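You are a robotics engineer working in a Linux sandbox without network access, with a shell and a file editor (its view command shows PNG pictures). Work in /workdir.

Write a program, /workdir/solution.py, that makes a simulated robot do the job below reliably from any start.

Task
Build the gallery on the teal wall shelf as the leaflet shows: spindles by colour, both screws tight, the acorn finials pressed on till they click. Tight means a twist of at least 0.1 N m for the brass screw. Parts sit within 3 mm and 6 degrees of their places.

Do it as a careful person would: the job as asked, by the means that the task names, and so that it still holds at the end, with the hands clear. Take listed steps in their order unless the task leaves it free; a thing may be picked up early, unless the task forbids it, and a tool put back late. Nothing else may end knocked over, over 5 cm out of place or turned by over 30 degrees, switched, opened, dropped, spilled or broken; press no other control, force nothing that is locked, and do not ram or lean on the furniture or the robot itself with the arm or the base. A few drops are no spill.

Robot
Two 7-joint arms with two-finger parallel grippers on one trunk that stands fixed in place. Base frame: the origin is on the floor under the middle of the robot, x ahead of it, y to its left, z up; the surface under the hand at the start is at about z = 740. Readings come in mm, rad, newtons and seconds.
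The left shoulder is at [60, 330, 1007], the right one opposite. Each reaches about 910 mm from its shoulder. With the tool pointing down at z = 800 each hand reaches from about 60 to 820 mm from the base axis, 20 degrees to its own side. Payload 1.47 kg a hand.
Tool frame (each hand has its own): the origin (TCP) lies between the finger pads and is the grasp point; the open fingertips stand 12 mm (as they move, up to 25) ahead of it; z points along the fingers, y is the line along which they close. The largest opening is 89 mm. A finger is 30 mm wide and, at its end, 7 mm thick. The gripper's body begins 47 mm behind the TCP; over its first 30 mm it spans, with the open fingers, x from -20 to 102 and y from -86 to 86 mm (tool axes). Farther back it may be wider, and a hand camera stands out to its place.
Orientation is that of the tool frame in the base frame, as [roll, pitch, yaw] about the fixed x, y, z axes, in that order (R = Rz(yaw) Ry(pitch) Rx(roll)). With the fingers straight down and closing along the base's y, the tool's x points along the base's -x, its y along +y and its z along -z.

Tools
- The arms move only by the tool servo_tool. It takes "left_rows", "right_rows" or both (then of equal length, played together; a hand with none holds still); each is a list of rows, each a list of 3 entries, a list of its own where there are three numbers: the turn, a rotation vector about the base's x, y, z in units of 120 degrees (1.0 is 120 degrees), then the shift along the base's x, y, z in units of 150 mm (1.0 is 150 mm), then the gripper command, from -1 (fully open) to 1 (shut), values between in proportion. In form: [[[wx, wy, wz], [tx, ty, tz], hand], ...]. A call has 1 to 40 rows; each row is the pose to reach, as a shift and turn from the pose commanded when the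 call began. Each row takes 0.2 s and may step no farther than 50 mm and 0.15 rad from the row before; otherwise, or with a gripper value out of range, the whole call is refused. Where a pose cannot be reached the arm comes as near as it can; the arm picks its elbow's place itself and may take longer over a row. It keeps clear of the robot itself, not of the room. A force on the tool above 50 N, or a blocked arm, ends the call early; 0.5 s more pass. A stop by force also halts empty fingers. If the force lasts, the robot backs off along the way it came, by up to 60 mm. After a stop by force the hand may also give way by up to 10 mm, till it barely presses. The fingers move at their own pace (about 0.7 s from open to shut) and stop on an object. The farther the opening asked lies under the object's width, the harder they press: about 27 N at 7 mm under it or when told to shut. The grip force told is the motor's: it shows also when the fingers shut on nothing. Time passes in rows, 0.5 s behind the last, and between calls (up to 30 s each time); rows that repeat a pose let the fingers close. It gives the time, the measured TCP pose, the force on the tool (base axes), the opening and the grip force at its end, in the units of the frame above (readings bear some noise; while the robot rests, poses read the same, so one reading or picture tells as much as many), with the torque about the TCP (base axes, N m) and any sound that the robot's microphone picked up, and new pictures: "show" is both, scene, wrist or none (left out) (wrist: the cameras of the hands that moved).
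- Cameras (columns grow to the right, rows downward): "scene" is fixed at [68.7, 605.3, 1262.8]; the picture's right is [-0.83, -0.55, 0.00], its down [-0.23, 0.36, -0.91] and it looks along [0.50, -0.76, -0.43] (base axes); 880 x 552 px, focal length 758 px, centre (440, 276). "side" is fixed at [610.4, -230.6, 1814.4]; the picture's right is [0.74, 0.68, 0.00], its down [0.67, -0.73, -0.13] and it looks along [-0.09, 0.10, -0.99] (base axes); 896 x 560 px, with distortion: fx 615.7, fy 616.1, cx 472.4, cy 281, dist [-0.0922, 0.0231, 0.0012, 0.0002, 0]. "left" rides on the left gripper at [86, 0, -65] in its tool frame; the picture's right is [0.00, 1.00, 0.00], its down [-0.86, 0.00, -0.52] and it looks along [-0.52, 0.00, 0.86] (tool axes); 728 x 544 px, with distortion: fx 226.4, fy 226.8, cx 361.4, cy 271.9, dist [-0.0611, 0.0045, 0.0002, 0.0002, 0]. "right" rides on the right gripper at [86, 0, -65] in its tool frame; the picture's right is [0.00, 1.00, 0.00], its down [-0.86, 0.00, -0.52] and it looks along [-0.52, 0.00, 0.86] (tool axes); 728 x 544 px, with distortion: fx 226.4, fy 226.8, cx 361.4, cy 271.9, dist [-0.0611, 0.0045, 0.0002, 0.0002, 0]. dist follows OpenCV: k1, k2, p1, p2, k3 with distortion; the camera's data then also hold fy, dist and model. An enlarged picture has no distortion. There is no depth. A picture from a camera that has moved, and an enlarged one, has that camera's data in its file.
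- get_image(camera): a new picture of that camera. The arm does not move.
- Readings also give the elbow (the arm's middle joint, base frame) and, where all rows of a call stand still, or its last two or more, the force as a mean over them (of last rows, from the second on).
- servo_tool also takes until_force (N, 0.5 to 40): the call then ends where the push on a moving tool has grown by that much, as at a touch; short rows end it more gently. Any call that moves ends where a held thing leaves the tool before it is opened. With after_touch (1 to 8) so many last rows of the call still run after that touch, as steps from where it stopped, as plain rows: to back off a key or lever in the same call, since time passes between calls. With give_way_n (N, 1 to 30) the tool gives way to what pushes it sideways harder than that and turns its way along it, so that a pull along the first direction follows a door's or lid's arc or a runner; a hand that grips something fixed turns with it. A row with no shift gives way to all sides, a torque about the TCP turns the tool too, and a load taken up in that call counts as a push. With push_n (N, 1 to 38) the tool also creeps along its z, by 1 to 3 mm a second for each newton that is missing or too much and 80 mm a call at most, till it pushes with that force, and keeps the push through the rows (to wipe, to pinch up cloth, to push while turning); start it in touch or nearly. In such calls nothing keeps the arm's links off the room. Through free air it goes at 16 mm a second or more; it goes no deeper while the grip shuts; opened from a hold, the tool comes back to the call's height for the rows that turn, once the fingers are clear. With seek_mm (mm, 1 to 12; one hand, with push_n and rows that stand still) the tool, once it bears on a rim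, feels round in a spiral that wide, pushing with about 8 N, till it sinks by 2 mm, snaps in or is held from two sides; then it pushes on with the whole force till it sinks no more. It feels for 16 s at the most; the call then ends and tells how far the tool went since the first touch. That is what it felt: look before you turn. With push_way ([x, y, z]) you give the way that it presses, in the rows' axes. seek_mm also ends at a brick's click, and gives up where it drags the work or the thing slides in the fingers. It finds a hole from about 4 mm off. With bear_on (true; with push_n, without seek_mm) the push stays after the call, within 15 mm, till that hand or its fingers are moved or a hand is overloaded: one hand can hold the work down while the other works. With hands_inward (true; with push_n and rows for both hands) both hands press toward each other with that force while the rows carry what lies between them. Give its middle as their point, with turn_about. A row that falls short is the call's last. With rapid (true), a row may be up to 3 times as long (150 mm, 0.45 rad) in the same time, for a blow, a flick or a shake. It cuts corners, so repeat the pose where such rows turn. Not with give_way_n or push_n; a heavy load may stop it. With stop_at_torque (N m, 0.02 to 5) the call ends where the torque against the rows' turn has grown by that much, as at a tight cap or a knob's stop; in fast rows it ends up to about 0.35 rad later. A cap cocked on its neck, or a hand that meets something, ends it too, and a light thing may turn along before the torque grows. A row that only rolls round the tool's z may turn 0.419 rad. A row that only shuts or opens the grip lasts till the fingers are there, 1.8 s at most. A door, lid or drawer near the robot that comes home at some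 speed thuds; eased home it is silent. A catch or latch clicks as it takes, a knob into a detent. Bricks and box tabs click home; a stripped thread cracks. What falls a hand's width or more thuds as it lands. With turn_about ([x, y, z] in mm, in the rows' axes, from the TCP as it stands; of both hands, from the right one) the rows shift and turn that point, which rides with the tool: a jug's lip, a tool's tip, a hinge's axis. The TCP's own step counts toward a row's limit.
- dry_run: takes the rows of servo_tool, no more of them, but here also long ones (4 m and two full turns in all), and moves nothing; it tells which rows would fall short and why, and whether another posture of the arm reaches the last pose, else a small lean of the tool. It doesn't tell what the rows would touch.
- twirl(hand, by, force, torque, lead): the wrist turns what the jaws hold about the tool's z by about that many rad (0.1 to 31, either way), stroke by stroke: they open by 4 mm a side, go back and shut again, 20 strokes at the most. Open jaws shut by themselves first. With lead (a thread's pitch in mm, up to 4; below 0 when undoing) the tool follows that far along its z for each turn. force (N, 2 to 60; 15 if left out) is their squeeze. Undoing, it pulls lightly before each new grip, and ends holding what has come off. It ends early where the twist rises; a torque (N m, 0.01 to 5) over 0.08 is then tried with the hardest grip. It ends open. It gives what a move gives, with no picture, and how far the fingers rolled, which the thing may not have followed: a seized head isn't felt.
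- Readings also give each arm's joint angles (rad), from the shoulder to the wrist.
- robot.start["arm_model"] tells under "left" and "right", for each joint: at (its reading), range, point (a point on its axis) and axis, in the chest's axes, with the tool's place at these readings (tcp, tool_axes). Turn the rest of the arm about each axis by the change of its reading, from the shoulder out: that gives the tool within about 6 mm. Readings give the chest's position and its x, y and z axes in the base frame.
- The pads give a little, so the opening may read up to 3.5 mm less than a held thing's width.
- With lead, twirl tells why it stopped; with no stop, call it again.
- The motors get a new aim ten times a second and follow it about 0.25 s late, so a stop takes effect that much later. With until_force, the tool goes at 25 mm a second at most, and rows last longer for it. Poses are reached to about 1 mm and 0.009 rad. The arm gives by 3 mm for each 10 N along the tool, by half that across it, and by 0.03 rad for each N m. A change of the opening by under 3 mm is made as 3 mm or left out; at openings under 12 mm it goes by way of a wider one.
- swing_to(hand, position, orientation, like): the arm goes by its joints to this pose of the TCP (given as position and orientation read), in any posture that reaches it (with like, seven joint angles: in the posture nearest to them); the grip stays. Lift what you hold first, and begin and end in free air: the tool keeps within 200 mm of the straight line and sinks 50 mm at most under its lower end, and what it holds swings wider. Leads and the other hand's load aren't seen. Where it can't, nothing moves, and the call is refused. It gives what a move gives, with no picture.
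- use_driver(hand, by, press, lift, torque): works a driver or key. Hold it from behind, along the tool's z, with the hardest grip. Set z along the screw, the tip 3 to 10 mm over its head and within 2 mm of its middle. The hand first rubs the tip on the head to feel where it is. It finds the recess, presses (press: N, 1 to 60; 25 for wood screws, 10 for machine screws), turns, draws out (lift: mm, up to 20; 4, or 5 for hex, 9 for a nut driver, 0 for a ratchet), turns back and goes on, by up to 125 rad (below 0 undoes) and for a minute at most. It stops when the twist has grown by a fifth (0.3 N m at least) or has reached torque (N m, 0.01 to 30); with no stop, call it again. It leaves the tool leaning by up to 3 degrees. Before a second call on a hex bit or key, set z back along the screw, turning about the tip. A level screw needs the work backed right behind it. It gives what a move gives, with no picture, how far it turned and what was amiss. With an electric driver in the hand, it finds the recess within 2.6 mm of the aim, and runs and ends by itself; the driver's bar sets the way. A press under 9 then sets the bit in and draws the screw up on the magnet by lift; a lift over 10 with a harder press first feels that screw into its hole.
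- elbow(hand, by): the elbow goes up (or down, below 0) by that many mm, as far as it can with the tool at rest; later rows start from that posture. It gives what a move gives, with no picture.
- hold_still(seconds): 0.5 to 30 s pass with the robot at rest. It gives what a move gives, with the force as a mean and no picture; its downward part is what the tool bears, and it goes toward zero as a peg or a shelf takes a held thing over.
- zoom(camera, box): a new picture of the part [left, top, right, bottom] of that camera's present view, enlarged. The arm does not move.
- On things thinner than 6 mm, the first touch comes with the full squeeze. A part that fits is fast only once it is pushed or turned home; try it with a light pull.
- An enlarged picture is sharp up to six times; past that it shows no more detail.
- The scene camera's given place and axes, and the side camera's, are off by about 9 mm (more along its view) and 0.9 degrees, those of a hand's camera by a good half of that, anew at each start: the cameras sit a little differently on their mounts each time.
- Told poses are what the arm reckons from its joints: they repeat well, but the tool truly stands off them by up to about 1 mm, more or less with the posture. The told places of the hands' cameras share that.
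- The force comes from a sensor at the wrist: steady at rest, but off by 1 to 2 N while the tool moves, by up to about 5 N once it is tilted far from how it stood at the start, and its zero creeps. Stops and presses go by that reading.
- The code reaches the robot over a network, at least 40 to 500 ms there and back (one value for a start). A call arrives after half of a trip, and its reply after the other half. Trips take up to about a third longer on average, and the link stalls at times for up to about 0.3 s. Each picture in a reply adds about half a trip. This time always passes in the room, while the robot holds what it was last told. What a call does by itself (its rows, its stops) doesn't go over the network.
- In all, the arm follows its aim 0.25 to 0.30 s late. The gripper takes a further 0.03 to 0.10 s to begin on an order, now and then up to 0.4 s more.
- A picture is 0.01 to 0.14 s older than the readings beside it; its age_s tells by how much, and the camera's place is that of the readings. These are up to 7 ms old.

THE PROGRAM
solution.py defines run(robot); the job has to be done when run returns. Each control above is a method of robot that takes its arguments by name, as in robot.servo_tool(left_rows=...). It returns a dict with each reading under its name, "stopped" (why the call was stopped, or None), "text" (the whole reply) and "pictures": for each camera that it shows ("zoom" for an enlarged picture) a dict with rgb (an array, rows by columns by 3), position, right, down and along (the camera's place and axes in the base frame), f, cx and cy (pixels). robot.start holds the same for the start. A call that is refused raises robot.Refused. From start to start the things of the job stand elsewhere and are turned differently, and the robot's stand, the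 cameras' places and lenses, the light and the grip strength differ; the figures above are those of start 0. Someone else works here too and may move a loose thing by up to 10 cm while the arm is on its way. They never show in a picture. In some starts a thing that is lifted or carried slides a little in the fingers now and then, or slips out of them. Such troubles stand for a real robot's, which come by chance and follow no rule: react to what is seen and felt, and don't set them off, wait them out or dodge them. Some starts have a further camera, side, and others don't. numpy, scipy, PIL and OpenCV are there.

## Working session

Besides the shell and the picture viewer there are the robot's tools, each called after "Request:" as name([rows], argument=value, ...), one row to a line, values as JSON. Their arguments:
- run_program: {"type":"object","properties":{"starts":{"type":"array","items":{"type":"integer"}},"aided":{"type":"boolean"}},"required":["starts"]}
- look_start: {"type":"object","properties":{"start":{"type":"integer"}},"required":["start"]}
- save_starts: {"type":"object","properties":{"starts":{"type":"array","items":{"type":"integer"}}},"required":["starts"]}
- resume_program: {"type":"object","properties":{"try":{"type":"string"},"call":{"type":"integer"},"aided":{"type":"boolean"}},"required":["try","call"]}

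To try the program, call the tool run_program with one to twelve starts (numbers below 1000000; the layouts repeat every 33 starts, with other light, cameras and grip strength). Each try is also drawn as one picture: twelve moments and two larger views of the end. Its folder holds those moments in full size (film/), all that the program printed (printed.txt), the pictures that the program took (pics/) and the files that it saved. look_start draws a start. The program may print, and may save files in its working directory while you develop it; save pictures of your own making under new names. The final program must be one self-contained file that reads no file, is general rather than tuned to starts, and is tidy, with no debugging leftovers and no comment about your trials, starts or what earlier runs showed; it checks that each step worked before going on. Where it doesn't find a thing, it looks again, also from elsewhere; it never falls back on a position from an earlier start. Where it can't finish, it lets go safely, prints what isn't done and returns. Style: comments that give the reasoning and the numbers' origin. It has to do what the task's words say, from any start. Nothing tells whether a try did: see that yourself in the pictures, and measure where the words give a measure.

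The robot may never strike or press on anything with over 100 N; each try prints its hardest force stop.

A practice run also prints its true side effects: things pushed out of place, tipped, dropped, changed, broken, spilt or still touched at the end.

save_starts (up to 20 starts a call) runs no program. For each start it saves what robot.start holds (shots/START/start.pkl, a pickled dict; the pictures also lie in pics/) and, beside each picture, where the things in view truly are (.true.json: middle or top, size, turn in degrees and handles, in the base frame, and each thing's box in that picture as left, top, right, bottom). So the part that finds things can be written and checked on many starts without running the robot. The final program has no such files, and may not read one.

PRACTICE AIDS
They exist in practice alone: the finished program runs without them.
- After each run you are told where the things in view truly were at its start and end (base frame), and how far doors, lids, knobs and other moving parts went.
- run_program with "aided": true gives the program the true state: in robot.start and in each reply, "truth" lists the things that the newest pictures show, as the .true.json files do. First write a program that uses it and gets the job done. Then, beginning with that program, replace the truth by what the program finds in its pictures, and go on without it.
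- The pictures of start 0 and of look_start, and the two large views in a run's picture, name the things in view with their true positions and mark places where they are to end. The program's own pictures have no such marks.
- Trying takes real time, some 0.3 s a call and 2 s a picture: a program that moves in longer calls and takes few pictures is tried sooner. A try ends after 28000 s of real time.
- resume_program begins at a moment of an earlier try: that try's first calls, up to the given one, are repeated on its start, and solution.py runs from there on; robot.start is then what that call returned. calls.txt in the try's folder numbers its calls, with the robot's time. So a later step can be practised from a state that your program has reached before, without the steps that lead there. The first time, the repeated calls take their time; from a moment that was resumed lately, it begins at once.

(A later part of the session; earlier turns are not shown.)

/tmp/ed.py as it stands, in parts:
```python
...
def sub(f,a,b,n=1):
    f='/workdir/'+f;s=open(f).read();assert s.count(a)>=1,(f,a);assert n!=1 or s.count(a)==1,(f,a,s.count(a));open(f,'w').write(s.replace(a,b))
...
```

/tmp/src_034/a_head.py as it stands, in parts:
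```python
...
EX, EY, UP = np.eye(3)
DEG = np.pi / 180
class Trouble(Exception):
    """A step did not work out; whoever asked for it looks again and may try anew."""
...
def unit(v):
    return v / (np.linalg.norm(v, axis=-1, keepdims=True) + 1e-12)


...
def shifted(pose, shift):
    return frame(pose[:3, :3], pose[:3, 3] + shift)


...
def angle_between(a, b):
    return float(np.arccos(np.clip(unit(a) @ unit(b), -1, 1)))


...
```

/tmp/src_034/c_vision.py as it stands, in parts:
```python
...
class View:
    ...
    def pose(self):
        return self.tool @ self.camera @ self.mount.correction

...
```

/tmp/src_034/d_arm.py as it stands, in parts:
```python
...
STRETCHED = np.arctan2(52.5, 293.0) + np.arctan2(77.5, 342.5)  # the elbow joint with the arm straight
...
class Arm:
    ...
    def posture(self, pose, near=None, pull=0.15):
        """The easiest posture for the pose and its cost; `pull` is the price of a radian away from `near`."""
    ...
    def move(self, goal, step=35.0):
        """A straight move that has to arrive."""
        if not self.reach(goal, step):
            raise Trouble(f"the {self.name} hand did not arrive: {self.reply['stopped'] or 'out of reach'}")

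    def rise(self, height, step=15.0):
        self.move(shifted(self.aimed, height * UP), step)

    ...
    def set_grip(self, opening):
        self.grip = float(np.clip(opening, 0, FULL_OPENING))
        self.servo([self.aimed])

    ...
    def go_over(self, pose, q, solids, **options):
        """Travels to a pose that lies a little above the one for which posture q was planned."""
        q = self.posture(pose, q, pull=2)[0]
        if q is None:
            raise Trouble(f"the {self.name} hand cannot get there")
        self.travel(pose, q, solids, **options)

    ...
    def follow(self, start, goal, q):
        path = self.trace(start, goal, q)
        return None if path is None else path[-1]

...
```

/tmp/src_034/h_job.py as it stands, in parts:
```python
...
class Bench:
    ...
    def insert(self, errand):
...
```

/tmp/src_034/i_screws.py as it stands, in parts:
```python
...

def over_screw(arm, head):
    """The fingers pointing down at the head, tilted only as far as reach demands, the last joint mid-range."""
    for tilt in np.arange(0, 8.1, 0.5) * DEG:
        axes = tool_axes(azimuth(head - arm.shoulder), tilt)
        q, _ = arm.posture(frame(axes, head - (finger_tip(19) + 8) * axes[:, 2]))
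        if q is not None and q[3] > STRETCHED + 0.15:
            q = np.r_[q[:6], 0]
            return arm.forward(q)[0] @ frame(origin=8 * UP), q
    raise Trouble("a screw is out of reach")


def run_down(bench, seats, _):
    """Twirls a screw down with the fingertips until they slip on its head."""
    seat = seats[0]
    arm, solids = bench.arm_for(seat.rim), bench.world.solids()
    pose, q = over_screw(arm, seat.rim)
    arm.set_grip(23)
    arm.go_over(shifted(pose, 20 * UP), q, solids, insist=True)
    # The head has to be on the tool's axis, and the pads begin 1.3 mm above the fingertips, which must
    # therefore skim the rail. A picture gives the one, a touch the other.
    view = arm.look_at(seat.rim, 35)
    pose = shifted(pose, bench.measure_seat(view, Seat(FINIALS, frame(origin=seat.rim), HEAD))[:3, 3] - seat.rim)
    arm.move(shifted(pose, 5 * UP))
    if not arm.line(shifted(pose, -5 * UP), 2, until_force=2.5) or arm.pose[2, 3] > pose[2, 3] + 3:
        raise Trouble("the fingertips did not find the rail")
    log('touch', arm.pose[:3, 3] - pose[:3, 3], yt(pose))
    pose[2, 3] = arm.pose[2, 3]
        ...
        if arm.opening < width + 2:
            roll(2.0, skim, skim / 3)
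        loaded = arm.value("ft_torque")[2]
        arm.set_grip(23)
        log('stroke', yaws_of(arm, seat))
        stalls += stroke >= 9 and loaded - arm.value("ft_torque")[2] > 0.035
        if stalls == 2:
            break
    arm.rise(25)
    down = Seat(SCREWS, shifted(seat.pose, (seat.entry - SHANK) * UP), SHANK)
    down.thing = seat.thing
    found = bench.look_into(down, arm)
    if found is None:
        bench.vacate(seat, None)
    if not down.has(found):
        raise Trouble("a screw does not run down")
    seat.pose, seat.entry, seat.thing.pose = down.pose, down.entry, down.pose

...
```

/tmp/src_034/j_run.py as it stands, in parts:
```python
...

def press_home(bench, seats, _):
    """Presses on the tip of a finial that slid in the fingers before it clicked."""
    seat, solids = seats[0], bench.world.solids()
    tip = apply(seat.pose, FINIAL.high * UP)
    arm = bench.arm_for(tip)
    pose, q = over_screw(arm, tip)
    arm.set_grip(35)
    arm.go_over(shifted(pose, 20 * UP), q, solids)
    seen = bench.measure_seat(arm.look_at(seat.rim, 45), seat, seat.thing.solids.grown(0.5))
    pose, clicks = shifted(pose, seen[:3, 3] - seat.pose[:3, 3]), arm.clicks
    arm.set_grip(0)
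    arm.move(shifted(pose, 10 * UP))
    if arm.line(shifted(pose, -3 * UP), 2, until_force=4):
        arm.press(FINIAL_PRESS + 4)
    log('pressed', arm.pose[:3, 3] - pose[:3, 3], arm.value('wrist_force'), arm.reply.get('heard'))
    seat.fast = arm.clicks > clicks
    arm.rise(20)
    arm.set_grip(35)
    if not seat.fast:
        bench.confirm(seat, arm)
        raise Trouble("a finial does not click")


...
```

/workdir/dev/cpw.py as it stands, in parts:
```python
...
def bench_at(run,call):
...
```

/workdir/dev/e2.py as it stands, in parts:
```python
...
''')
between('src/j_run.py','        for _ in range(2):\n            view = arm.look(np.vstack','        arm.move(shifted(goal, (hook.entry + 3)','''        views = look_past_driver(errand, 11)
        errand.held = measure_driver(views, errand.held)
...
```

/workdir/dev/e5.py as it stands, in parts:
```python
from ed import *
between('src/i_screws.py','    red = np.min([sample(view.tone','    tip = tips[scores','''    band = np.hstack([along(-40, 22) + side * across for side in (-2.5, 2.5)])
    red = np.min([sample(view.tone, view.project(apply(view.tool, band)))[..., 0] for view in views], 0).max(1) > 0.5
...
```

```bash
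cd /workdir; cat src/h_job.py; ls; ls -d runs/* tries/* 2>/dev/null | tail -30
```

```text
# ---------------------------------------------------------------------------------------------
# Looking, taking and putting
# ---------------------------------------------------------------------------------------------

ALONG_X = np.array([-20, 0, 20, 160, 180, 200]) * DEG  # hand yaws that lay the picture's long side along the board
# The pushes in N that end a descent. The arm's lag adds some 10 N, and the fingers hold 20 N by friction.
PUSH = {POST: 10, FERRULE: 6, SPINDLE: 10, RAIL: 10, SCREW: 8, FINIAL: 5}
FINIAL_PRESS = 18  # N; a finial clicks at 13 to 15
SEATED = 1.5  # a part that stops short by more than this stands on the rim; the lowest rim is 3 mm high


def tool_for(seat_pose, shape, held, tool):
    """The pose nearest to `tool` that has the held part at the seat."""
    part = tool @ held
    axis = np.cross(part[:3, 2], seat_pose[:3, 2])
    part = turned(part, unit(axis) * angle_between(part[:3, 2], seat_pose[:3, 2]), part[:3, 3])
    if shape.profile is None:
        period = 2 * np.pi / len(HOLDS[shape][0].faces)
        twist = azimuth((inverse(part) @ seat_pose)[:, 0])
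        part = part @ frame(rz((twist + period / 2) % period - period / 2))
    return frame(part[:3, :3], seat_pose[:3, 3]) @ inverse(held)


def measure_held(errand, view, others=Solids()):
    """Measures how the part lies in the fingers, where its weight or a push may have slid or swung it.

    One picture cannot tell a shift along the line of sight, so once the part has been seen in the
    hand, any change is put down to a slide up or down.
    """
    tool, held = view.tool, errand.held
    down, first_down = (unit(-pose[2, :3] * (1, 0, 1)) for pose in (tool, errand.pick))
    ways = [down] + [first_down] * (not errand.measured and angle_between(down, first_down) > 0.3)
    spread = (0.25, 0.3, 1.5, 0.01, 0.03, 0.01) if errand.measured else (0.7, 0.4, 0.7, 0.01, 0.03, 0.01)
    axes = tool[:3, :3] @ np.stack([np.cross(EY, down), EY, down], 1)
    grip = apply(held, np.mean(errand.hold.zone) * UP)
    for slides, swings, enough in ((range(-4, 11, 2), [0], 0.82), (range(-8, 27, 2), [0, -8, 8, -16, 16], 0.72)):
        guesses = [(0.06 * bool(slide or swing), tool @ shifted(turned(held, swing * DEG * EY, grip), slide * way))
                   for way, slide, swing in itertools.product(ways, slides, swings)]
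        share, pose = best_fit(errand.thing.shape, guesses, view, spread, others, axes=axes)
        log('held', '%.2f' % share, apply(inverse(tool) @ pose, errand.thing.shape.middle) - apply(held, errand.thing.shape.middle), turn_between(held, inverse(tool) @ pose) / DEG)
        if share > enough:
            errand.held, errand.measured = inverse(tool) @ pose, True
            errand.arm.load = apply(errand.held, errand.thing.shape.points)
            return
    raise Trouble(f"the {errand.thing.kind.name} is not seen in the fingers")


def correct_depth(errand, miss):
    """A picture leaves open how far the part's foot is from the camera; a touch that came `miss` too high tells it."""
    sight = unit(errand.held[:3, 3] - errand.arm.camera[:3, 3])
    drop = -errand.arm.pose[2, :3] @ sight
    if drop > 0.5:
        errand.held = shifted(errand.held, miss / drop * sight)


def feel_in(arm, goal, force, spots):
    """Lowers the tool to the goal; where its load lands on the rim, it tries again at the next of the spots.

    The fits are closer than the arm's repeatability of some 0.4 mm. Spot 0 is the goal itself, and
    the others wind outward from it like a sunflower's seeds. Gives how far short it ended.
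    """
    for k in spots:
        aside = shifted(goal, 0.35 * np.sqrt(k) * rz(2.4 * k) @ EX)
        if k:
            arm.line(shifted(aside, (arm.pose[2, 3] - goal[2, 3] + 1.5) * UP))
        arm.line(shifted(aside, -(2 + 0.4 * force) * UP), 2, until_force=force)
        short = arm.pose[2, 3] - goal[2, 3]
        log('peck', k, arm.pose[:3, 3] - goal[:3, 3], arm.value('wrist_force'))
        if short < SEATED:
            break
    return short


class Bench:
    """The two arms and what they know of the place."""

    def __init__(self, robot):
        self.left, self.right = self.arms = [Arm(robot, "left"), Arm(robot, "right")]
        self.world, self.steps = None, []
        self.focus = np.array([560, -80, 770.0])  # the place last worked at
        self.shelf_in_doubt = False
        self.homes = {}  # where the things that are not built in were first taken from

    # ----- looking

    def survey(self, arm, solids):
        """Four pictures from above that cover this arm's half of the board and the table around it."""
        views = []
        for x, y in ((-110, 70), (90, 70), (90, 340), (-110, 340)):
            centre = apply(self.world.shelf, (x, arm.side * y, -SHELF_HEIGHT))
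            arm.look_from_above(centre, 340, solids, yaws=ALONG_X)
            views.append(arm.look_at(centre, 175))
        arm.park(solids)
        return views

    def get_ready(self, setbacks):
        """Finds the shelf, calibrates both hands on it and takes stock. Each new try starts from another place."""
        ground = unknown_ground()
        middle = np.array([520, -80, 770.0]) + 90 * bool(setbacks) * rz(2.4 * len(setbacks)) @ EX
        self.left.park(ground)
        self.right.look_from_above(middle, 370, ground, yaws=ALONG_X)
        shelf = find_shelf(self.right.look_at(middle + 40 * EX, 420))
        self.world = world = World(calibrate(self.right, shelf))
        views = self.survey(self.right, ground)
        self.left.mount.offset = self.left.mount.offset + world.shelf[:3, 3] - calibrate(self.left, world.shelf)[:3, 3]
        views += self.survey(self.left, ground)
        world.find_board(views)
        world.find_long(RAILS, views, world.shelf[:3, 3], 400)
        world.find_long(DRIVERS, views, world.shelf[:3, 3], 400)
        world.find_long(LEAFLETS, views, apply(world.shelf, (330, 0, 0)), 200)
        for thing in world.find_small(views):  # each gets a close look before it is gripped
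            if thing.merit > LIKELY / 2 and world.lacks(thing.kind) and world.has_room_for(thing):
                world.things.append(thing)
        self.steps = leaflet_steps(world.shelf)

    def make_way_for(self, arm):
        (self.left if arm is self.right else self.right).park(self.world.solids())

    def arm_for(self, point):
        arm = min(self.arms, key=lambda arm: np.linalg.norm(arm.shoulder - point))
        self.make_way_for(arm)
        return arm

    def look_about(self, place, height, effort=6):
        """Takes in what lies about that place."""
        arm = self.arm_for(place)
        arm.look_from_above(place, height, self.world.solids())
        view = arm.look_at(place, 0.55 * height)
        self.world.observe(view, arm.look_at, effort)
        return view

    def search(self, kind, height):
        """Looks the table over patch by patch, the nearest first, for one more small part or for a long one."""
        world, views, known = self.world, [], len(self.world.loose(kind))
        patches = [apply(world.shelf, (x, y, -SHELF_HEIGHT)) for x in (-160, 0, 170) for y in range(-450, 451, 180)]
        for patch in [self.focus] + sorted(patches, key=lambda patch: np.linalg.norm(patch - self.focus)):
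            with contextlib.suppress(Trouble):
                views.append(self.look_about(np.r_[patch[:2], world.board_top], height, 12 * (kind in SMALL_KINDS)))
                if kind in LONG_KINDS:
                    world.find_long(kind, views, world.shelf[:3, 3], 400)
            log('search', kind.name, patch, len(world.loose(kind)))
            if len(world.loose(kind)) > known if kind in SMALL_KINDS else any(it.sure for it in world.loose(kind)):
                return

    def inspect(self, errand):
        """Looks at the errand's part from above, where it may have been moved; gives it and the camera's place."""
        arm, world, kind, place = errand.arm, self.world, errand.thing.kind, errand.thing.middle
        arm.look_from_above(place, 210, world.solids(), near=errand.q_pick)
        view = arm.look_at(place, NUDGE + 0.7 * kind.shape.radius * (kind in LONG_KINDS))
        world.observe(view, arm.look_at, 4)
        if kind in LONG_KINDS:
            world.find_long(kind, [view], place, NUDGE)
        thing = min(world.loose(kind), key=lambda other: np.linalg.norm(other.middle - place), default=None)
        if thing is not None and np.linalg.norm(thing.middle - place) < 30:
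            thing.set_aside = errand.thing.set_aside
            if kind in SMALL_KINDS:
                world.things.remove(thing)
                thing = world.second_look(thing, arm.look_at(thing.middle, kind.shape.radius + 10), [kind])
                world.things += [thing] if thing else []
            if thing is not None:
                log('inspect', thing.kind.name, thing.middle, thing.pose[:3, 2], np.array(thing.debug), 'moved', thing.middle - place)
                return thing, view.eye
        raise Trouble(f"the {kind.name} is not where it was")

    def follow_shelf(self):
        """Measures the shelf anew. It stands loose on its mat, and takes along what is built on it."""
        world, middle = self.world, apply(self.world.shelf, SHELF.middle * (1, 1, 0))
        arm = self.arm_for(middle)
        arm.look_from_above(middle, 270, world.solids())
        view = arm.look_at(middle, 230)
        built = [thing for thing in world.things if thing.seat is not None]
        whole = Group([(SHELF, world.shelf)] + [(thing.shape, thing.pose) for thing in built])

        def fitted(move):
            for reach in (4, 2):
                move = fit(whole, move, [view], (5, 5, 0.01, 1e-4, 1e-4, 0.03), reach, pivot=apply(move, middle))
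            return agreement(whole, move, [view], tolerance=0.6)[0], move

        # Once the rail is on, it hides much of the shelf and is the better mark.
        shape, pose = next(((thing.shape, thing.pose) for thing in built if thing.kind is RAILS), (SHELF, world.shelf))
        guesses = [turned(pose, twist * UP, middle) for twist in np.arange(-20, 20.1, 1) * DEG]
        found = Plan([view], pose[:3, 3], 330, 1.5).search(shape, guesses, NUDGE, pieces=200)
        share, move = max(map(fitted, [np.eye(4)] + [it @ inverse(pose) for _, it in found[:3]]), key=rating)
        log('shelf', share, apply(move, middle) - middle, turn_between(np.eye(4), move) / DEG)
        if share < 0.7:
            raise Trouble("the shelf is not seen")
        if furthest_move(SHELF, world.shelf, move @ world.shelf) > 2.5:  # less may be the arm's own error
            for holder in built + sum(self.steps, []):
                holder.pose = move @ holder.pose
            world.shelf = move @ world.shelf

    def measure_seat(self, view, seat, hiding=Solids()):
        """The seat's pose as this picture shows it, from the shelf and from what the part will touch there."""
        built = [(t.shape, t.pose) for t in self.world.things if t.seat is not None and t is not seat.thing]
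        points = apply(seat.pose, seat.kind.shape.points)
        built.append((SHELF, self.world.shelf))
        touched = [shape.solids.moved(pose).distance(points).min() < 2 for shape, pose in built]
        others = sum((shape.solids.moved(pose) for (shape, pose), it in zip(built, touched) if not it), hiding)
        group, spread = Group(list(itertools.compress(built, touched))), (1.5, 1.5, 0.3, 0.002, 0.002, 0.004)
        guesses = [(0, np.eye(4))] + [(0.15, frame(origin=way)) for way in circle(4.5, 6)]
        _, error = best_fit(group, guesses, view, spread, others, reach=3.5, pivot=seat.rim)
        error = fit(group, error, [view], spread, 1.5, others=others, pivot=seat.rim)
        if seat.kind is SCREWS:  # its hole is in the rail, which has play on the posts
            group = Group([part for part in built if part[0] is RAIL])
            error = fit(group, error, [view], spread, 1.5, others=hiding, pivot=apply(error, seat.rim))
        share, length = agreement(group, error, [view], others)
        log('seat', np.array([share, length]), apply(error, seat.rim) - seat.rim, turn_between(np.eye(4), error) * 1e3)
        self.shelf_in_doubt |= share < 0.45 or np.linalg.norm(apply(error, seat.rim) - seat.rim) > 4
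        if share < 0.45 or length < 25:
            raise Trouble(f"the place of a {seat.kind.name} is not seen")
        return error @ seat.pose

    def sight(self, seat, view):
        """The pose in which the picture shows the seat's part at or near its place, or None."""
        shape, others = seat.kind.shape, self.world.solids(seat.thing).near(seat.rim, 200)
        try:
            seen = self.measure_seat(view, seat, shape.solids.grown(0.5).moved(seat.pose))
        except Trouble:
            return None
        guesses = [(0.05 * way.any(), shifted(seen, way)) for way in (0 * UP, *circle(2, 4), 2 * UP, 4 * UP, 7 * UP)]
        others = others.moved(seen @ inverse(seat.pose))
        share, pose = best_fit(shape, guesses, view, (0.7, 0.7, 1, 0.03, 0.03, 0.03), others)
        log('SEATED?', seat.kind.name, '%.2f' % share, apply(pose, shape.middle) - apply(seen, shape.middle), turn_between(seen, pose) / DEG)
        return seat.pose @ inverse(seen) @ pose if share > 0.7 else None

    def face(self, seat):
        """Brings a camera in front of the seat and a little above, where nothing hides it; gives that arm."""
        arm, solids = self.arm_for(seat.rim), self.world.solids()
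        for distance in (170, 220):
            eye = seat.rim + distance * self.world.shelf[:3, :3] @ unit(np.array([-1, 0, 0.8]))
            pose, q = arm.lookout(eye, seat.rim, solids)
            if pose is not None:
                arm.travel(pose, q, solids)
                return arm
        raise Trouble(f"no camera gets a sight of the {seat.kind.name}")

    def look_into(self, seat, arm):
        """The pose of the seat's part, or None. What the first picture has against it, a second must bear out."""
        points = np.vstack([apply(seat.pose, seat.kind.shape.core), seat.rim + circle(35, 8)])
        pose = self.sight(seat, arm.look(points))
        return pose if seat.has(pose) else self.sight(seat, self.face(seat).look(points))

    def vacate(self, seat, pose):
        """The seat's part counts as loose again, at that pose if it was seen."""
        thing, seat.thing, seat.checked, self.focus = seat.thing, None, False, seat.rim
        thing.seat, thing.askew, thing.pose = None, True, thing.pose if pose is None else pose
        self.look_about(seat.rim, 220)
        raise Trouble(f"the {seat.kind.name} is not in its seat")

    def confirm(self, seat, arm):
        pose = self.look_into(seat, arm)
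        if not seat.has(pose):
            self.vacate(seat, pose)

    # ----- taking a part

    def choose(self, seats, setbacks):
        """The handiest errand for one of the seats. What lies where there have been setbacks comes last."""
        def wanted():
            return [thing for kind in kinds for thing in world.loose(kind)]

        def cheapest(things, seats):
            errands = [plan(self.arms, thing, [seat for seat in seats if seat.kind is thing.kind], world, self.arms)
                       for thing in things]
            return min(filter(None, errands), default=None, key=lambda errand: errand.cost - 3 * errand.thing.set_aside
                       + 4 * sum(np.linalg.norm(errand.thing.middle - place) < 15 for place in setbacks))

        world, kinds = self.world, list(dict.fromkeys(seat.kind for seat in seats))
        errand = cheapest(wanted(), seats)
        if errand is None:  # what is known may not lie quite as thought, and there may be more
            for thing in wanted():
                self.look_about(thing.middle, 200)
            for kind in [kind for kind in kinds if world.lacks(kind) or kind in LONG_KINDS][:1]:
                self.search(kind, (300 if kind in LONG_KINDS else 220) + 40 * (len(setbacks) % 3))
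            errand = cheapest(wanted(), seats)
        if errand is None:  # a neighbour may be in the fingers' way
            errand = cheapest([other for kind in (FERRULES, SCREWS, FINIALS) for other in world.loose(kind) if any(
                0 < thing.solids.distance(other.middle[None])[0] < 45 for thing in wanted())], [])
        if errand is None:
            raise NoGrip(f"no {kinds[0].name} is found that can be gripped")
        return errand

    def approach(self, arm, thing, seats, last_eye):
        """Brings the open fingers over the part and measures it from there; gives the errand to go by."""
        world, shape = self.world, thing.shape
        sight = (last_eye - thing.middle) / (last_eye - thing.middle)[2]
        for _ in range(3):
            errand = plan([arm], thing, seats, world, self.arms)
            if errand is None:
                raise Trouble(f"no grip on the {thing.kind.name} has room")
            log('plan', arm.name, type(errand.hold).__name__, '%.1f' % errand.cost, errand.pick[:3, 3], yt(errand.pick), errand.opening, '->', errand.seat.pose[:3, 3], yt(errand.place))
            arm.tried = [errand.pick, errand.place]
            above = shifted(errand.pick, clearing(thing.top, errand.pick, errand.opening) * UP)
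            arm.set_grip(errand.opening)
            arm.go_over(above, errand.q_pick, world.solids())
            if hidden_share(arm, above, thing.core, world.solids(thing)) > 0.6:  # as behind the backboard
                return errand
            view, before = arm.look_at(thing.middle, shape.radius + 10), thing.pose
            # From above it is hard to tell whether a thing at the board's edge is on the board or beside it.
            at_edge = abs(world.beyond_board(thing.middle)) < shape.radius + 5
            foot = apply(before, shape.points)[:, 2].min()
            guesses = [(0.01 * abs(lift), shifted(before, lift * sight))
                       for lift in np.linspace(-1, 1, 5) * BOARD_THICKNESS
                       if not lift or at_edge and world.table - 1.5 < foot + lift < world.board_top + 1.5]
            spread = world.spread(thing) if thing.kind in LONG_KINDS else (2, 2, 0.4, 0.04, 0.04, 0.1)
            others = world.solids(thing).near(thing.middle, 150)
            share, pose = best_fit(shape, guesses, view, spread, others, tolerance=0.45, reach=2.5)
            log('approach', apply(pose, shape.middle), pose[:3, 2], share, furthest_move(shape, before, pose))
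            if share < 0.5:
                raise Trouble(f"the {thing.kind.name} is not under the fingers")
            thing.pose = pose
            if furthest_move(shape, before, pose) < 2:
                break
        errand.pick = shifted(errand.pick, (thing.middle - apply(before, shape.middle)) * (1, 1, 0))
        return errand

    def pick(self, errand):
        """Shuts the fingers on the part and notes how it lies in them."""
        arm, thing, above = errand.arm, errand.thing, errand.arm.aimed
        if arm.line(errand.pick, 8, until_force=4):
            if arm.pose[2, 3] - errand.pick[2, 3] > 2.5:
                arm.move(above)
                raise Trouble(f"the fingers met something at the {thing.kind.name}")
            arm.rise(0.7)
        arm.set_grip(0)
        if abs(arm.opening - errand.hold.width) > 3.5:  # the pads give by that much at the most
            arm.set_grip(errand.opening)
            arm.move(above)
            raise Trouble(f"the fingers did not get the {thing.kind.name}")
        held = inverse(arm.pose) @ thing.pose
        if (errand.place @ held)[:3, 2] @ errand.seat.pose[:3, 2] < 0 and thing.shape is FERRULE:  # either end up
            held = held @ frame(ry(np.pi), FERRULE_HEIGHT * UP)
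        log('picked', held[:3, 3], held[:3, 2], arm.value('wrist_force'))
        errand.pick, errand.held = arm.pose, errand.hold.squared(thing.shape, held)
        arm.load, thing.pose, thing.askew = apply(errand.held, thing.shape.points), arm.pose @ errand.held, False
        if thing.kind is DRIVERS:
            self.homes.setdefault(DRIVERS, thing.pose)
        self.world.things.remove(thing)

    @contextlib.contextmanager
    def holding(self, seats, setbacks):
        """Takes up a part for one of the seats, if need be after setting it or a neighbour aside.

        If it is still in the hand afterwards, it goes back.
        """
        for _ in range(4):
            errand = self.choose(seats, setbacks)
            self.focus = errand.thing.middle
            self.make_way_for(errand.arm)
            thing, eye = self.inspect(errand)
            errand = self.approach(errand.arm, thing, [seat for seat in seats if seat.kind is thing.kind], eye)
            self.pick(errand)
            try:
                errand.arm.rise(40, 10)
                if errand.seat in seats:
                    yield errand
                    return
                self.set_aside(errand)
            finally:
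                if errand.held is not None:
                    self.put_back(errand)
        raise Trouble(f"no grip takes a {seats[0].kind.name} to its place")

    # ----- putting it down

    def let_go(self, errand, pose):
        arm, thing = errand.arm, errand.thing
        arm.load, errand.held, thing.pose = np.zeros((0, 3)), None, pose
        self.world.things.append(thing)
        arm.set_grip(errand.hold.width + 2 * SLACK)
        arm.rise(max(clearing(thing.top, arm.pose, arm.opening), 15))

    def put_back(self, errand):
        """Takes the part back to where it came from or, if it has slipped out, looks where it fell."""
        arm, thing = errand.arm, errand.thing
        with contextlib.suppress(Trouble):
            arm.rise(30)
        for home in (self.homes.get(thing.kind, thing.pose), thing.pose, None):
            with contextlib.suppress(Trouble):
                if len(arm.load):
                    goal = shifted(arm.aimed, (self.world.table - apply(arm.aimed, arm.load)[:, 2].min()) * UP)
                    if home is not None:  # with no way back, it is set down right here
                        goal = tool_for(home, thing.shape, errand.held, errand.pick)
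                        arm.go_over(shifted(goal, 40 * UP), errand.q_pick, self.world.solids())
                    short = feel_in(arm, goal, 3, range(8 if thing.shape is SPINDLE else 1))  # the rack has holes too
                    if short < 25 or home is None:
                        return self.let_go(errand, arm.pose @ errand.held)
        if errand.held is not None:
            self.focus, arm.load = np.r_[arm.pose[:2, 3], self.world.board_top], np.zeros((0, 3))
            arm.set_grip(FULL_OPENING / 2)
            self.look_about(self.focus, 260)

    def set_aside(self, errand):
        arm = errand.arm
        arm.go_over(shifted(errand.place, 25 * UP), errand.q_place, self.world.solids())
        arm.line(shifted(errand.place, -1 * UP), 5, until_force=3)
        errand.thing.set_aside = True
        self.let_go(errand, arm.pose @ errand.held)

    def goal_for(self, errand, seen):
        """The tool's pose that has the part at the seat as seen, unless that takes the arm down onto the board."""
        arm = errand.arm
        goal = tool_for(seen, errand.thing.shape, errand.held, arm.aimed)
        q = arm.follow(arm.aimed, goal, arm.joints)
        if q is not None and arm.link_room(q, self.world.solids()) < -3:
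            raise Trouble(f"the {errand.thing.kind.name} has swung too far in the fingers")
        return goal

    def line_up(self, errand, seen):
        """Measures part and seat in one picture, so that the arm's error drops out; gives the seat's pose."""
        arm, seat, shape = errand.arm, errand.seat, errand.thing.shape
        hover = seat.hover - 40 * self.world.shelf[:3, 0] * (shape is RAIL)  # right over its seat, the rail hides it
        for _ in range(3):
            arm.move(shifted(self.goal_for(errand, seen), hover), 10)
            view = arm.look(np.vstack([apply(arm.pose @ errand.held, shape.points), seat.rim + circle(45, 8)]))
            measure_held(errand, view)
            part = view.tool @ errand.held
            seen = self.measure_seat(view, seat, shape.solids.grown(0.5).moved(part))
            if furthest_move(shape, part, shifted(self.goal_for(errand, seen) @ errand.held, hover)) < 4.5:
                break
        return seen

    def insert(self, errand):
        arm, seat, shape, seen = errand.arm, errand.seat, errand.thing.shape, errand.seat.pose
        in_front = 40 * self.world.shelf[:3, 0] * (shape is RAIL)
        above = shifted(tool_for(seen, shape, errand.held, errand.place), seat.hover - in_front)
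        arm.go_over(above, errand.q_place, self.world.solids())
        clicks, spots = arm.clicks, itertools.count(1)
        for attempt in range(6):
            seen = self.line_up(errand, seen)
            goal = self.goal_for(errand, seen)
            if shape is RAIL:
                arm.move(shifted(goal, seat.hover), 10)
            arm.move(shifted(goal, (seat.entry + 2) * UP), 6)
            if shape is FINIAL:  # its socket is a millimetre wider all round than the screw's head
                arm.line(shifted(goal, -3 * UP), 2, until_force=PUSH[shape])
                if arm.clicks == clicks:
                    arm.press(FINIAL_PRESS)
                if arm.clicks > clicks:
                    break
            elif shape is SCREW:  # each landing swings it a little between the pads, so it is looked at again
                miss = feel_in(arm, goal, PUSH[shape], [max(attempt - 1, 0)]) - seat.entry
                if abs(miss) < 5:  # it stands on the rail
                    correct_depth(errand, miss)
            else:
                feel_in(arm, goal, PUSH[shape], [0, *itertools.islice(spots, 3)])
            # A part that stands on the rim may have slid up in the fingers while the tool went all the way.
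            # A screw that is halfway in drops once it is let go; drawn up again, it may jam and lift the rail.
            allowed = {FINIAL: SEATED + 1, SCREW: seat.entry / 2}.get(shape, SEATED)
            if arm.pose[2, 3] - goal[2, 3] < allowed:
                view = arm.look(np.vstack([apply(arm.pose @ errand.held, shape.points), seat.rim + circle(25, 8)]))
                with contextlib.suppress(Trouble):
                    measure_held(errand, view, self.world.solids().near(seat.rim, 150).moved(seen @ inverse(seat.pose)))
                part = arm.pose @ errand.held
                if part[2, 3] - seen[2, 3] < allowed and angle_between(part[:3, 2], UP) < 8 * DEG:
                    break
            arm.line(shifted(arm.aimed, (seen[2, 3] + seat.hover[2] - (arm.pose @ errand.held)[2, 3]) * UP), 10)
        else:
            raise Trouble(f"the {seat.kind.name} does not go in")
        log('INSERTED', seat.kind.name, (arm.pose @ errand.held)[:3, 3] - seen[:3, 3], arm.value('wrist_force'), arm.clicks - clicks)
        seat.thing, errand.thing.seat, seat.fast = errand.thing, seat, shape is FINIAL and arm.clicks > clicks
        self.let_go(errand, seat.pose)
        if not seat.fast:
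            self.confirm(seat, arm)
build.py
dev
exp
lib.py
mont.py
ortho.py
pics
runs
shots
solution.py
src
start0
tr.py
runs/030_start85
runs/030_start90
runs/030_start93
runs/031_start84
runs/032_start84
runs/033_start200
runs/033_start201
runs/033_start202
runs/033_start203
runs/033_start204
runs/033_start205
runs/033_start206
runs/033_start207
runs/033_start208
runs/033_start209
runs/033_start210
runs/033_start211
runs/034_start212
runs/034_start213
runs/034_start214
runs/034_start215
runs/034_start216
runs/034_start217
runs/034_start218
runs/034_start219
runs/034_start220
runs/034_start221
runs/034_start222
runs/034_start223
runs/col.pkl
```

```bash
cd /workdir; python3 - <<'E'
import sys
sys.path.insert(0,'dev')
from ed import *
sub('src/i_screws.py','''    raise Trouble("a screw is out of reach")


def run_down''','''    raise Trouble("a screw is out of reach")


def clear_of_screw(arm, pose):
    """20 mm above that pose, and 6 mm nearer the shoulder, since the stretched arm loses 4 mm of reach by rising."""
    return shifted(pose, 20 * UP + 6 * unit((arm.shoulder - pose[:3, 3]) * (1, 1, 0)))


def run_down''')
sub('src/i_screws.py','''    arm.go_over(shifted(pose, 20 * UP), q, solids, insist=True)
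''','''    arm.go_over(clear_of_screw(arm, pose), q, solids, insist=True)
''')
sub('src/i_screws.py','''    arm.rise(25)
    down = ''','''    arm.move(clear_of_screw(arm, shifted(arm.aimed, 5 * UP)), 15)
    down = ''')
sub('src/j_run.py','''    arm.go_over(shifted(pose, 20 * UP), q, solids)
''','''    arm.go_over(clear_of_screw(arm, pose), q, solids)
''')
sub('src/j_run.py','''    arm.rise(20)
    arm.set_grip(35)''','''    arm.move(clear_of_screw(arm, arm.aimed), 15)
    arm.set_grip(35)''')
E
python3 build.py dev/hooks.py dev/main.py
cat > dev/t_os.py <<'E'
from cpw import *
w,arms,steps=bench_at('030_start84',586)
arm=arms[0];print(arm.shoulder,arm.mount.offset,steps[4][1].rim)
for dz in (0,30):
  for dx in np.arange(-4,10.1,2):
    head=steps[4][1].rim+(dx,0,dz)
    try: pose,q=over_screw(arm,head)
    except Trouble as t: print(dx,t); continue
    ps=[pose,shifted(pose,10*UP),clear_of_screw(arm,pose),clear_of_screw(arm,shifted(pose,5*UP))]
    qs=[arm.posture(p,q,pull=2)[0] for p in ps]
    print(dz,dx,'tilt %.1f'%(angle_between(pose[:3,2],-UP)/DEG),[None if x is None else float(round(x[3]-STRETCHED,2)) for x in qs], arm.follow(ps[2],pose,qs[2]) is not None)
E
cd dev; python3 t_os.py; cat cpw.py; tail -5 ../runs/03[012]_start84/printed.txt
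```

```text
[  59.8  330.  1007. ] [ 0.43 -1.09 -0.73] [708.24   6.04 854.79]
0 -4.0 tilt 2.0 [0.2, 0.12, 0.25, 0.22] True
0 -2.0 tilt 2.5 [0.22, 0.15, 0.27, 0.24] True
0 0.0 tilt 3.0 [0.23, 0.18, 0.28, 0.26] True
0 2.0 tilt 3.5 [0.25, 0.2, 0.3, 0.27] True
0 4.0 tilt 3.5 [0.2, 0.14, 0.26, 0.23] True
0 6.0 tilt 4.0 [0.22, 0.16, 0.27, 0.25] True
0 8.0 tilt 4.5 [0.24, 0.19, 0.29, 0.27] True
0 10.0 tilt 4.5 [0.19, 0.12, 0.25, 0.22] True
30 -4.0 tilt 3.5 [0.23, 0.16, 0.26, 0.22] True
30 -2.0 tilt 4.0 [0.25, 0.18, 0.27, 0.24] True
30 0.0 tilt 4.0 [0.2, 0.11, 0.23, 0.19] True
30 2.0 tilt 4.5 [0.22, 0.14, 0.25, 0.22] True
30 4.0 tilt 5.0 [0.24, 0.17, 0.27, 0.24] True
30 6.0 tilt 5.5 [0.26, 0.2, 0.28, 0.25] True
30 8.0 tilt 5.5 [0.21, 0.13, 0.24, 0.21] True
30 10.0 tilt 6.0 [0.23, 0.16, 0.26, 0.23] True
from mkworld import *
import __main__
def bench_at(run,call):
    d=pickle.load(open(f'/workdir/runs/{run}/cp{call:04d}.pkl','rb'));i=int(run.split('start')[1])
    import os
    arms=arms_of(i if os.path.exists(f'/workdir/shots/{i}') else 0)
    for a,v in zip(arms,d['arms']):
        a.mount=Mount(v[2]);a.mount.correction,a.mount.offset=v[:2];a.aim,a.grip,a.lens,a.camera,a.shoulder=v[3:]
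    w=World(d['shelf']);w.board=d['board'];steps=leaflet_steps(w.shelf);seats=[s for st in steps for s in st]
    for n,p,m,sa,si in d['things']:
        t=Thing(KINDS[n],p);t.merit,t.set_aside=m,sa;w.things.append(t)
        if si is not None: t.seat=seats[si];t.seat.thing=t
    for s,x in zip(seats,d['extra']): s.fast,s.pose,s.entry,s.checked=x
    return w,arms,steps
tail: option used in invalid context -- 5
```

```bash
cd /workdir; for s in 216 218; do tail -15 runs/034_start$s/printed.txt; ls runs/034_start$s; done
```

```text
Setback: the left hand cannot get there
Setback: the left hand cannot get there
Setback: the left hand cannot get there
Setback: the left hand cannot get there
Setback: the left hand cannot get there
Setback: the left hand cannot get there
Setback: the left hand cannot get there
Setback: the left hand cannot get there
Setback: the left hand cannot get there
Setback: the left hand cannot get there
Not done: run the screws down; tighten the screws with the screwdriver; put on the finials; press the finials till they click.
calls.txt
film
film.png
pics
printed.txt
solution.py
Setback: the left hand cannot get there
Setback: the left hand cannot get there
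Setback: the left hand cannot get there
Setback: the left hand cannot get there
Setback: the left hand cannot get there
Setback: the left hand cannot get there
Setback: the left hand cannot get there
Setback: the left hand cannot get there
Setback: the left hand cannot get there
Setback: the left hand cannot get there
Not done: run the screws down; tighten the screws with the screwdriver; put on the finials; press the finials till they click.
calls.txt
film
film.png
pics
printed.txt
solution.py
```

```bash
cd /workdir; for r in 030 031 032; do echo == $r; tail -n 6 runs/${r}_start84/printed.txt; done; grep -h -E "TROUBLE|TWIST|swing |INSERTED|touch" runs/032_start84/log.txt | cut -c1-200 | tail -n 30; echo; grep -h -E "TROUBLE|TWIST|swing |touch" runs/030_start84/log.txt | cut -c1-200 | tail -n 30
```

```text
== 030
Setback: a part has slipped out of the right hand
Setback: the place of a finial is not seen
Setback: the shelf is not seen
Setback: the place of a finial is not seen
Setback: the place of a finial is not seen
Not done: tighten the screws with the screwdriver; put on the finials; press the finials till they click.
== 031
    do(bench, seats, setbacks)
    ~~^^^^^^^^^^^^^^^^^^^^^^^^
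  File "solution.py", line 2688, in use_driver
    raise KeyError
KeyError

== 032
The gallery is built.
[676 1164.1] swing 1.7 48 40 [-0.23  0.47 -0.05  1.69  1.45  1.33 -2.13]
[683 1174.5] swing 1.9 71 40 [-0.39  0.86  0.16  1.08  1.11  1.69 -1.98]
[702 1210.6] TWIST 0.23 
[706 1222.3] swing 1.9 78 40 [ 0.01  0.91  0.23  1.03  1.16  1.38 -1.87]
[713 1230.1] swing 2.8 22 40 [-0.68  1.24  1.44  1.73 -2.5   0.3   1.31]
[735 1274.4] TWIST 0.3400000000000001 
[777 1365.2] INSERTED finial [ 1.14 -0.99 -1.18] [ 0.1 -0.4  4.4] 1
[804 1414.3] INSERTED finial [ 0.72 -0.19 -2.61] [-0.8  0.7  4.5] 1

[859 1440.6] swing 1.5 348 40 [ 0.57  0.38 -0.04  1.74 -1.93  0.41  2.13]
[866 1447.4] swing 2.3 25 40 [-0.54  0.9   1.13  1.6  -2.26  0.02  1.41]
[882 1474.0] TROUBLE a screw's head is not down on the rail 
[892 1491.2] swing 1.8 348 40 [ 0.54  0.38  0.01  1.79 -2.15  0.52  2.34]
[905 1517.4] TROUBLE a screw's head is not down on the rail 
[915 1533.9] swing 1.8 348 40 [ 0.61  0.38 -0.07  1.79 -2.18  0.51  2.39]
[929 1559.9] TROUBLE a screw's head is not down on the rail 
[944 1582.4] TROUBLE a part has slipped out of the right hand 
[957 1606.5] swing 1.8 348 40 [ 0.55  0.37 -0.03  1.78 -2.29  0.43  2.44]
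[964 1618.9] TROUBLE the right hand did not arrive: out of reach 
[974 1635.6] swing 1.8 348 40 [ 0.49  0.38  0.07  1.79 -2.17  0.53  2.34]
[988 1662.8] TROUBLE a screw's head is not down on the rail 
[998 1679.2] swing 1.8 348 40 [ 0.54  0.38  0.02  1.78 -2.15  0.51  2.34]
[1012 1706.3] TROUBLE a screw's head is not down on the rail 
[1022 1723.3] swing 1.8 348 40 [ 0.51  0.38  0.05  1.79 -2.17  0.52  2.34]
[1036 1750.9] TROUBLE a screw's head is not down on the rail 
[1046 1767.6] swing 1.8 348 40 [ 0.53  0.38  0.03  1.79 -2.16  0.52  2.34]
[1060 1795.1] TROUBLE a screw's head is not down on the rail 
[1075 1817.2] TROUBLE a part has slipped out of the right hand 
[1078 1821.6] TROUBLE no screwdriver is found that can be gripped 
[1102 1871.7] TROUBLE the place of a finial is not seen 
[1106 1878.7] TROUBLE the shelf is not seen 
[1129 1921.6] TROUBLE the place of a finial is not seen 
[1178 2004.8] TROUBLE the place of a finial is not seen 
[1201 2047.0] TROUBLE a part has slipped out of the right hand 
[1233 2102.9] TROUBLE a part has slipped out of the right hand 
[1321 2260.1] TROUBLE the place of a finial is not seen 
[1326 2270.9] TROUBLE the shelf is not seen 
[1361 2327.4] TROUBLE the place of a finial is not seen 
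[1397 2391.6] TROUBLE the place of a finial is not seen 
```

```bash
cd /workdir; python3 - <<'E'
import sys
sys.path.insert(0,'dev')
from ed import *
sub('src/i_screws.py','''def over_screw(arm, head):
    """The fingers pointing down at the head, tilted only as far as reach demands, the last joint mid-range."""
''','''def over_screw(arm, head, setbacks):
    """The fingers pointing down at the head, tilted only as far as reach demands, the last joint mid-range.

    Each setback asks for a little more bend in the elbow, in case that reach was what lacked.
    """
''')
sub('src/i_screws.py','''q[3] > STRETCHED + 0.15:''','''q[3] > STRETCHED + 0.15 + 0.02 * len(setbacks):''')
sub('src/i_screws.py','''def run_down(bench, seats, _):''','''def run_down(bench, seats, setbacks):''')
sub('src/i_screws.py','''over_screw(arm, seat.rim)''','''over_screw(arm, seat.rim, setbacks)''')
sub('src/j_run.py','''def press_home(bench, seats, _):''','''def press_home(bench, seats, setbacks):''')
sub('src/j_run.py','''over_screw(arm, tip)''','''over_screw(arm, tip, setbacks)''')
E
sed -i 's/in case that reach was what lacked/in case it came from the end of the arm'"'"'s reach/' src/i_screws.py
python3 build.py dev/hooks.py dev/main.py
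sed -i 's/over_screw(arm,head)/over_screw(arm,head,[0]*SB)/; s/^w,arms/import sys;SB=int(sys.argv[1])\nw,arms/' dev/t_os.py
(cd dev; python3 t_os.py 0 | head -9; python3 t_os.py 8 | head -9)
python3 build.py --final; python3 dev/lint.py; diff /tmp/final_034.py solution.py; cp solution.py /tmp/final_035.py; rm -rf /tmp/src_035; cp -r src /tmp/src_035
```

```text
[  59.8  330.  1007. ] [ 0.43 -1.09 -0.73] [708.24   6.04 854.79]
0 -4.0 tilt 2.0 [0.2, 0.12, 0.25, 0.22] True
0 -2.0 tilt 2.5 [0.22, 0.15, 0.27, 0.24] True
0 0.0 tilt 3.0 [0.23, 0.18, 0.28, 0.26] True
0 2.0 tilt 3.5 [0.25, 0.2, 0.3, 0.27] True
0 4.0 tilt 3.5 [0.2, 0.14, 0.26, 0.23] True
0 6.0 tilt 4.0 [0.22, 0.16, 0.27, 0.25] True
0 8.0 tilt 4.5 [0.24, 0.19, 0.29, 0.27] True
0 10.0 tilt 4.5 [0.19, 0.12, 0.25, 0.22] True
[  59.8  330.  1007. ] [ 0.43 -1.09 -0.73] [708.24   6.04 854.79]
0 -4.0 tilt 3.5 [0.36, 0.33, 0.39, 0.37] True
0 -2.0 tilt 4.0 [0.37, 0.34, 0.4, 0.39] True
0 0.0 tilt 4.0 [0.34, 0.3, 0.37, 0.36] True
0 2.0 tilt 4.5 [0.35, 0.32, 0.39, 0.37] True
0 4.0 tilt 5.0 [0.36, 0.33, 0.4, 0.38] True
0 6.0 tilt 5.0 [0.33, 0.3, 0.37, 0.35] True
0 8.0 tilt 5.5 [0.34, 0.31, 0.38, 0.36] True
0 10.0 tilt 6.0 [0.36, 0.32, 0.39, 0.37] True
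undefined set()
unused arg squared shape
2774 lines
2373,2374c2373,2377
< def over_screw(arm, head):
<     """The fingers pointing down at the head, tilted only as far as reach demands, the last joint mid-range."""
---
> def over_screw(arm, head, setbacks):
>     """The fingers pointing down at the head, tilted only as far as reach demands, the last joint mid-range.
> 
>     Each setback asks for a little more bend in the elbow, in case it came from the end of the arm's reach.
>     """
2378c2381
<         if q is not None and q[3] > STRETCHED + 0.15:
---
>         if q is not None and q[3] > STRETCHED + 0.15 + 0.02 * len(setbacks):
2384c2387,2392
< def run_down(bench, seats, _):
---
> def clear_of_screw(arm, pose):
>     """20 mm above that pose, and 6 mm nearer the shoulder, since the stretched arm loses 4 mm of reach by rising."""
>     return shifted(pose, 20 * UP + 6 * unit((arm.shoulder - pose[:3, 3]) * (1, 1, 0)))
> 
> 
> def run_down(bench, seats, setbacks):
2388c2396
<     pose, q = over_screw(arm, seat.rim)
---
>     pose, q = over_screw(arm, seat.rim, setbacks)
2390c2398
<     arm.go_over(shifted(pose, 20 * UP), q, solids, insist=True)
---
>     arm.go_over(clear_of_screw(arm, pose), q, solids, insist=True)
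2424c2432
<     arm.rise(25)
---
>     arm.move(clear_of_screw(arm, shifted(arm.aimed, 5 * UP)), 15)
2680c2688
< def press_home(bench, seats, _):
---
> def press_home(bench, seats, setbacks):
2685c2693
<     pose, q = over_screw(arm, tip)
---
>     pose, q = over_screw(arm, tip, setbacks)
2687c2695
<     arm.go_over(shifted(pose, 20 * UP), q, solids)
---
>     arm.go_over(clear_of_screw(arm, pose), q, solids)
2695c2703
<     arm.rise(20)
---
>     arm.move(clear_of_screw(arm, arm.aimed), 15)
```

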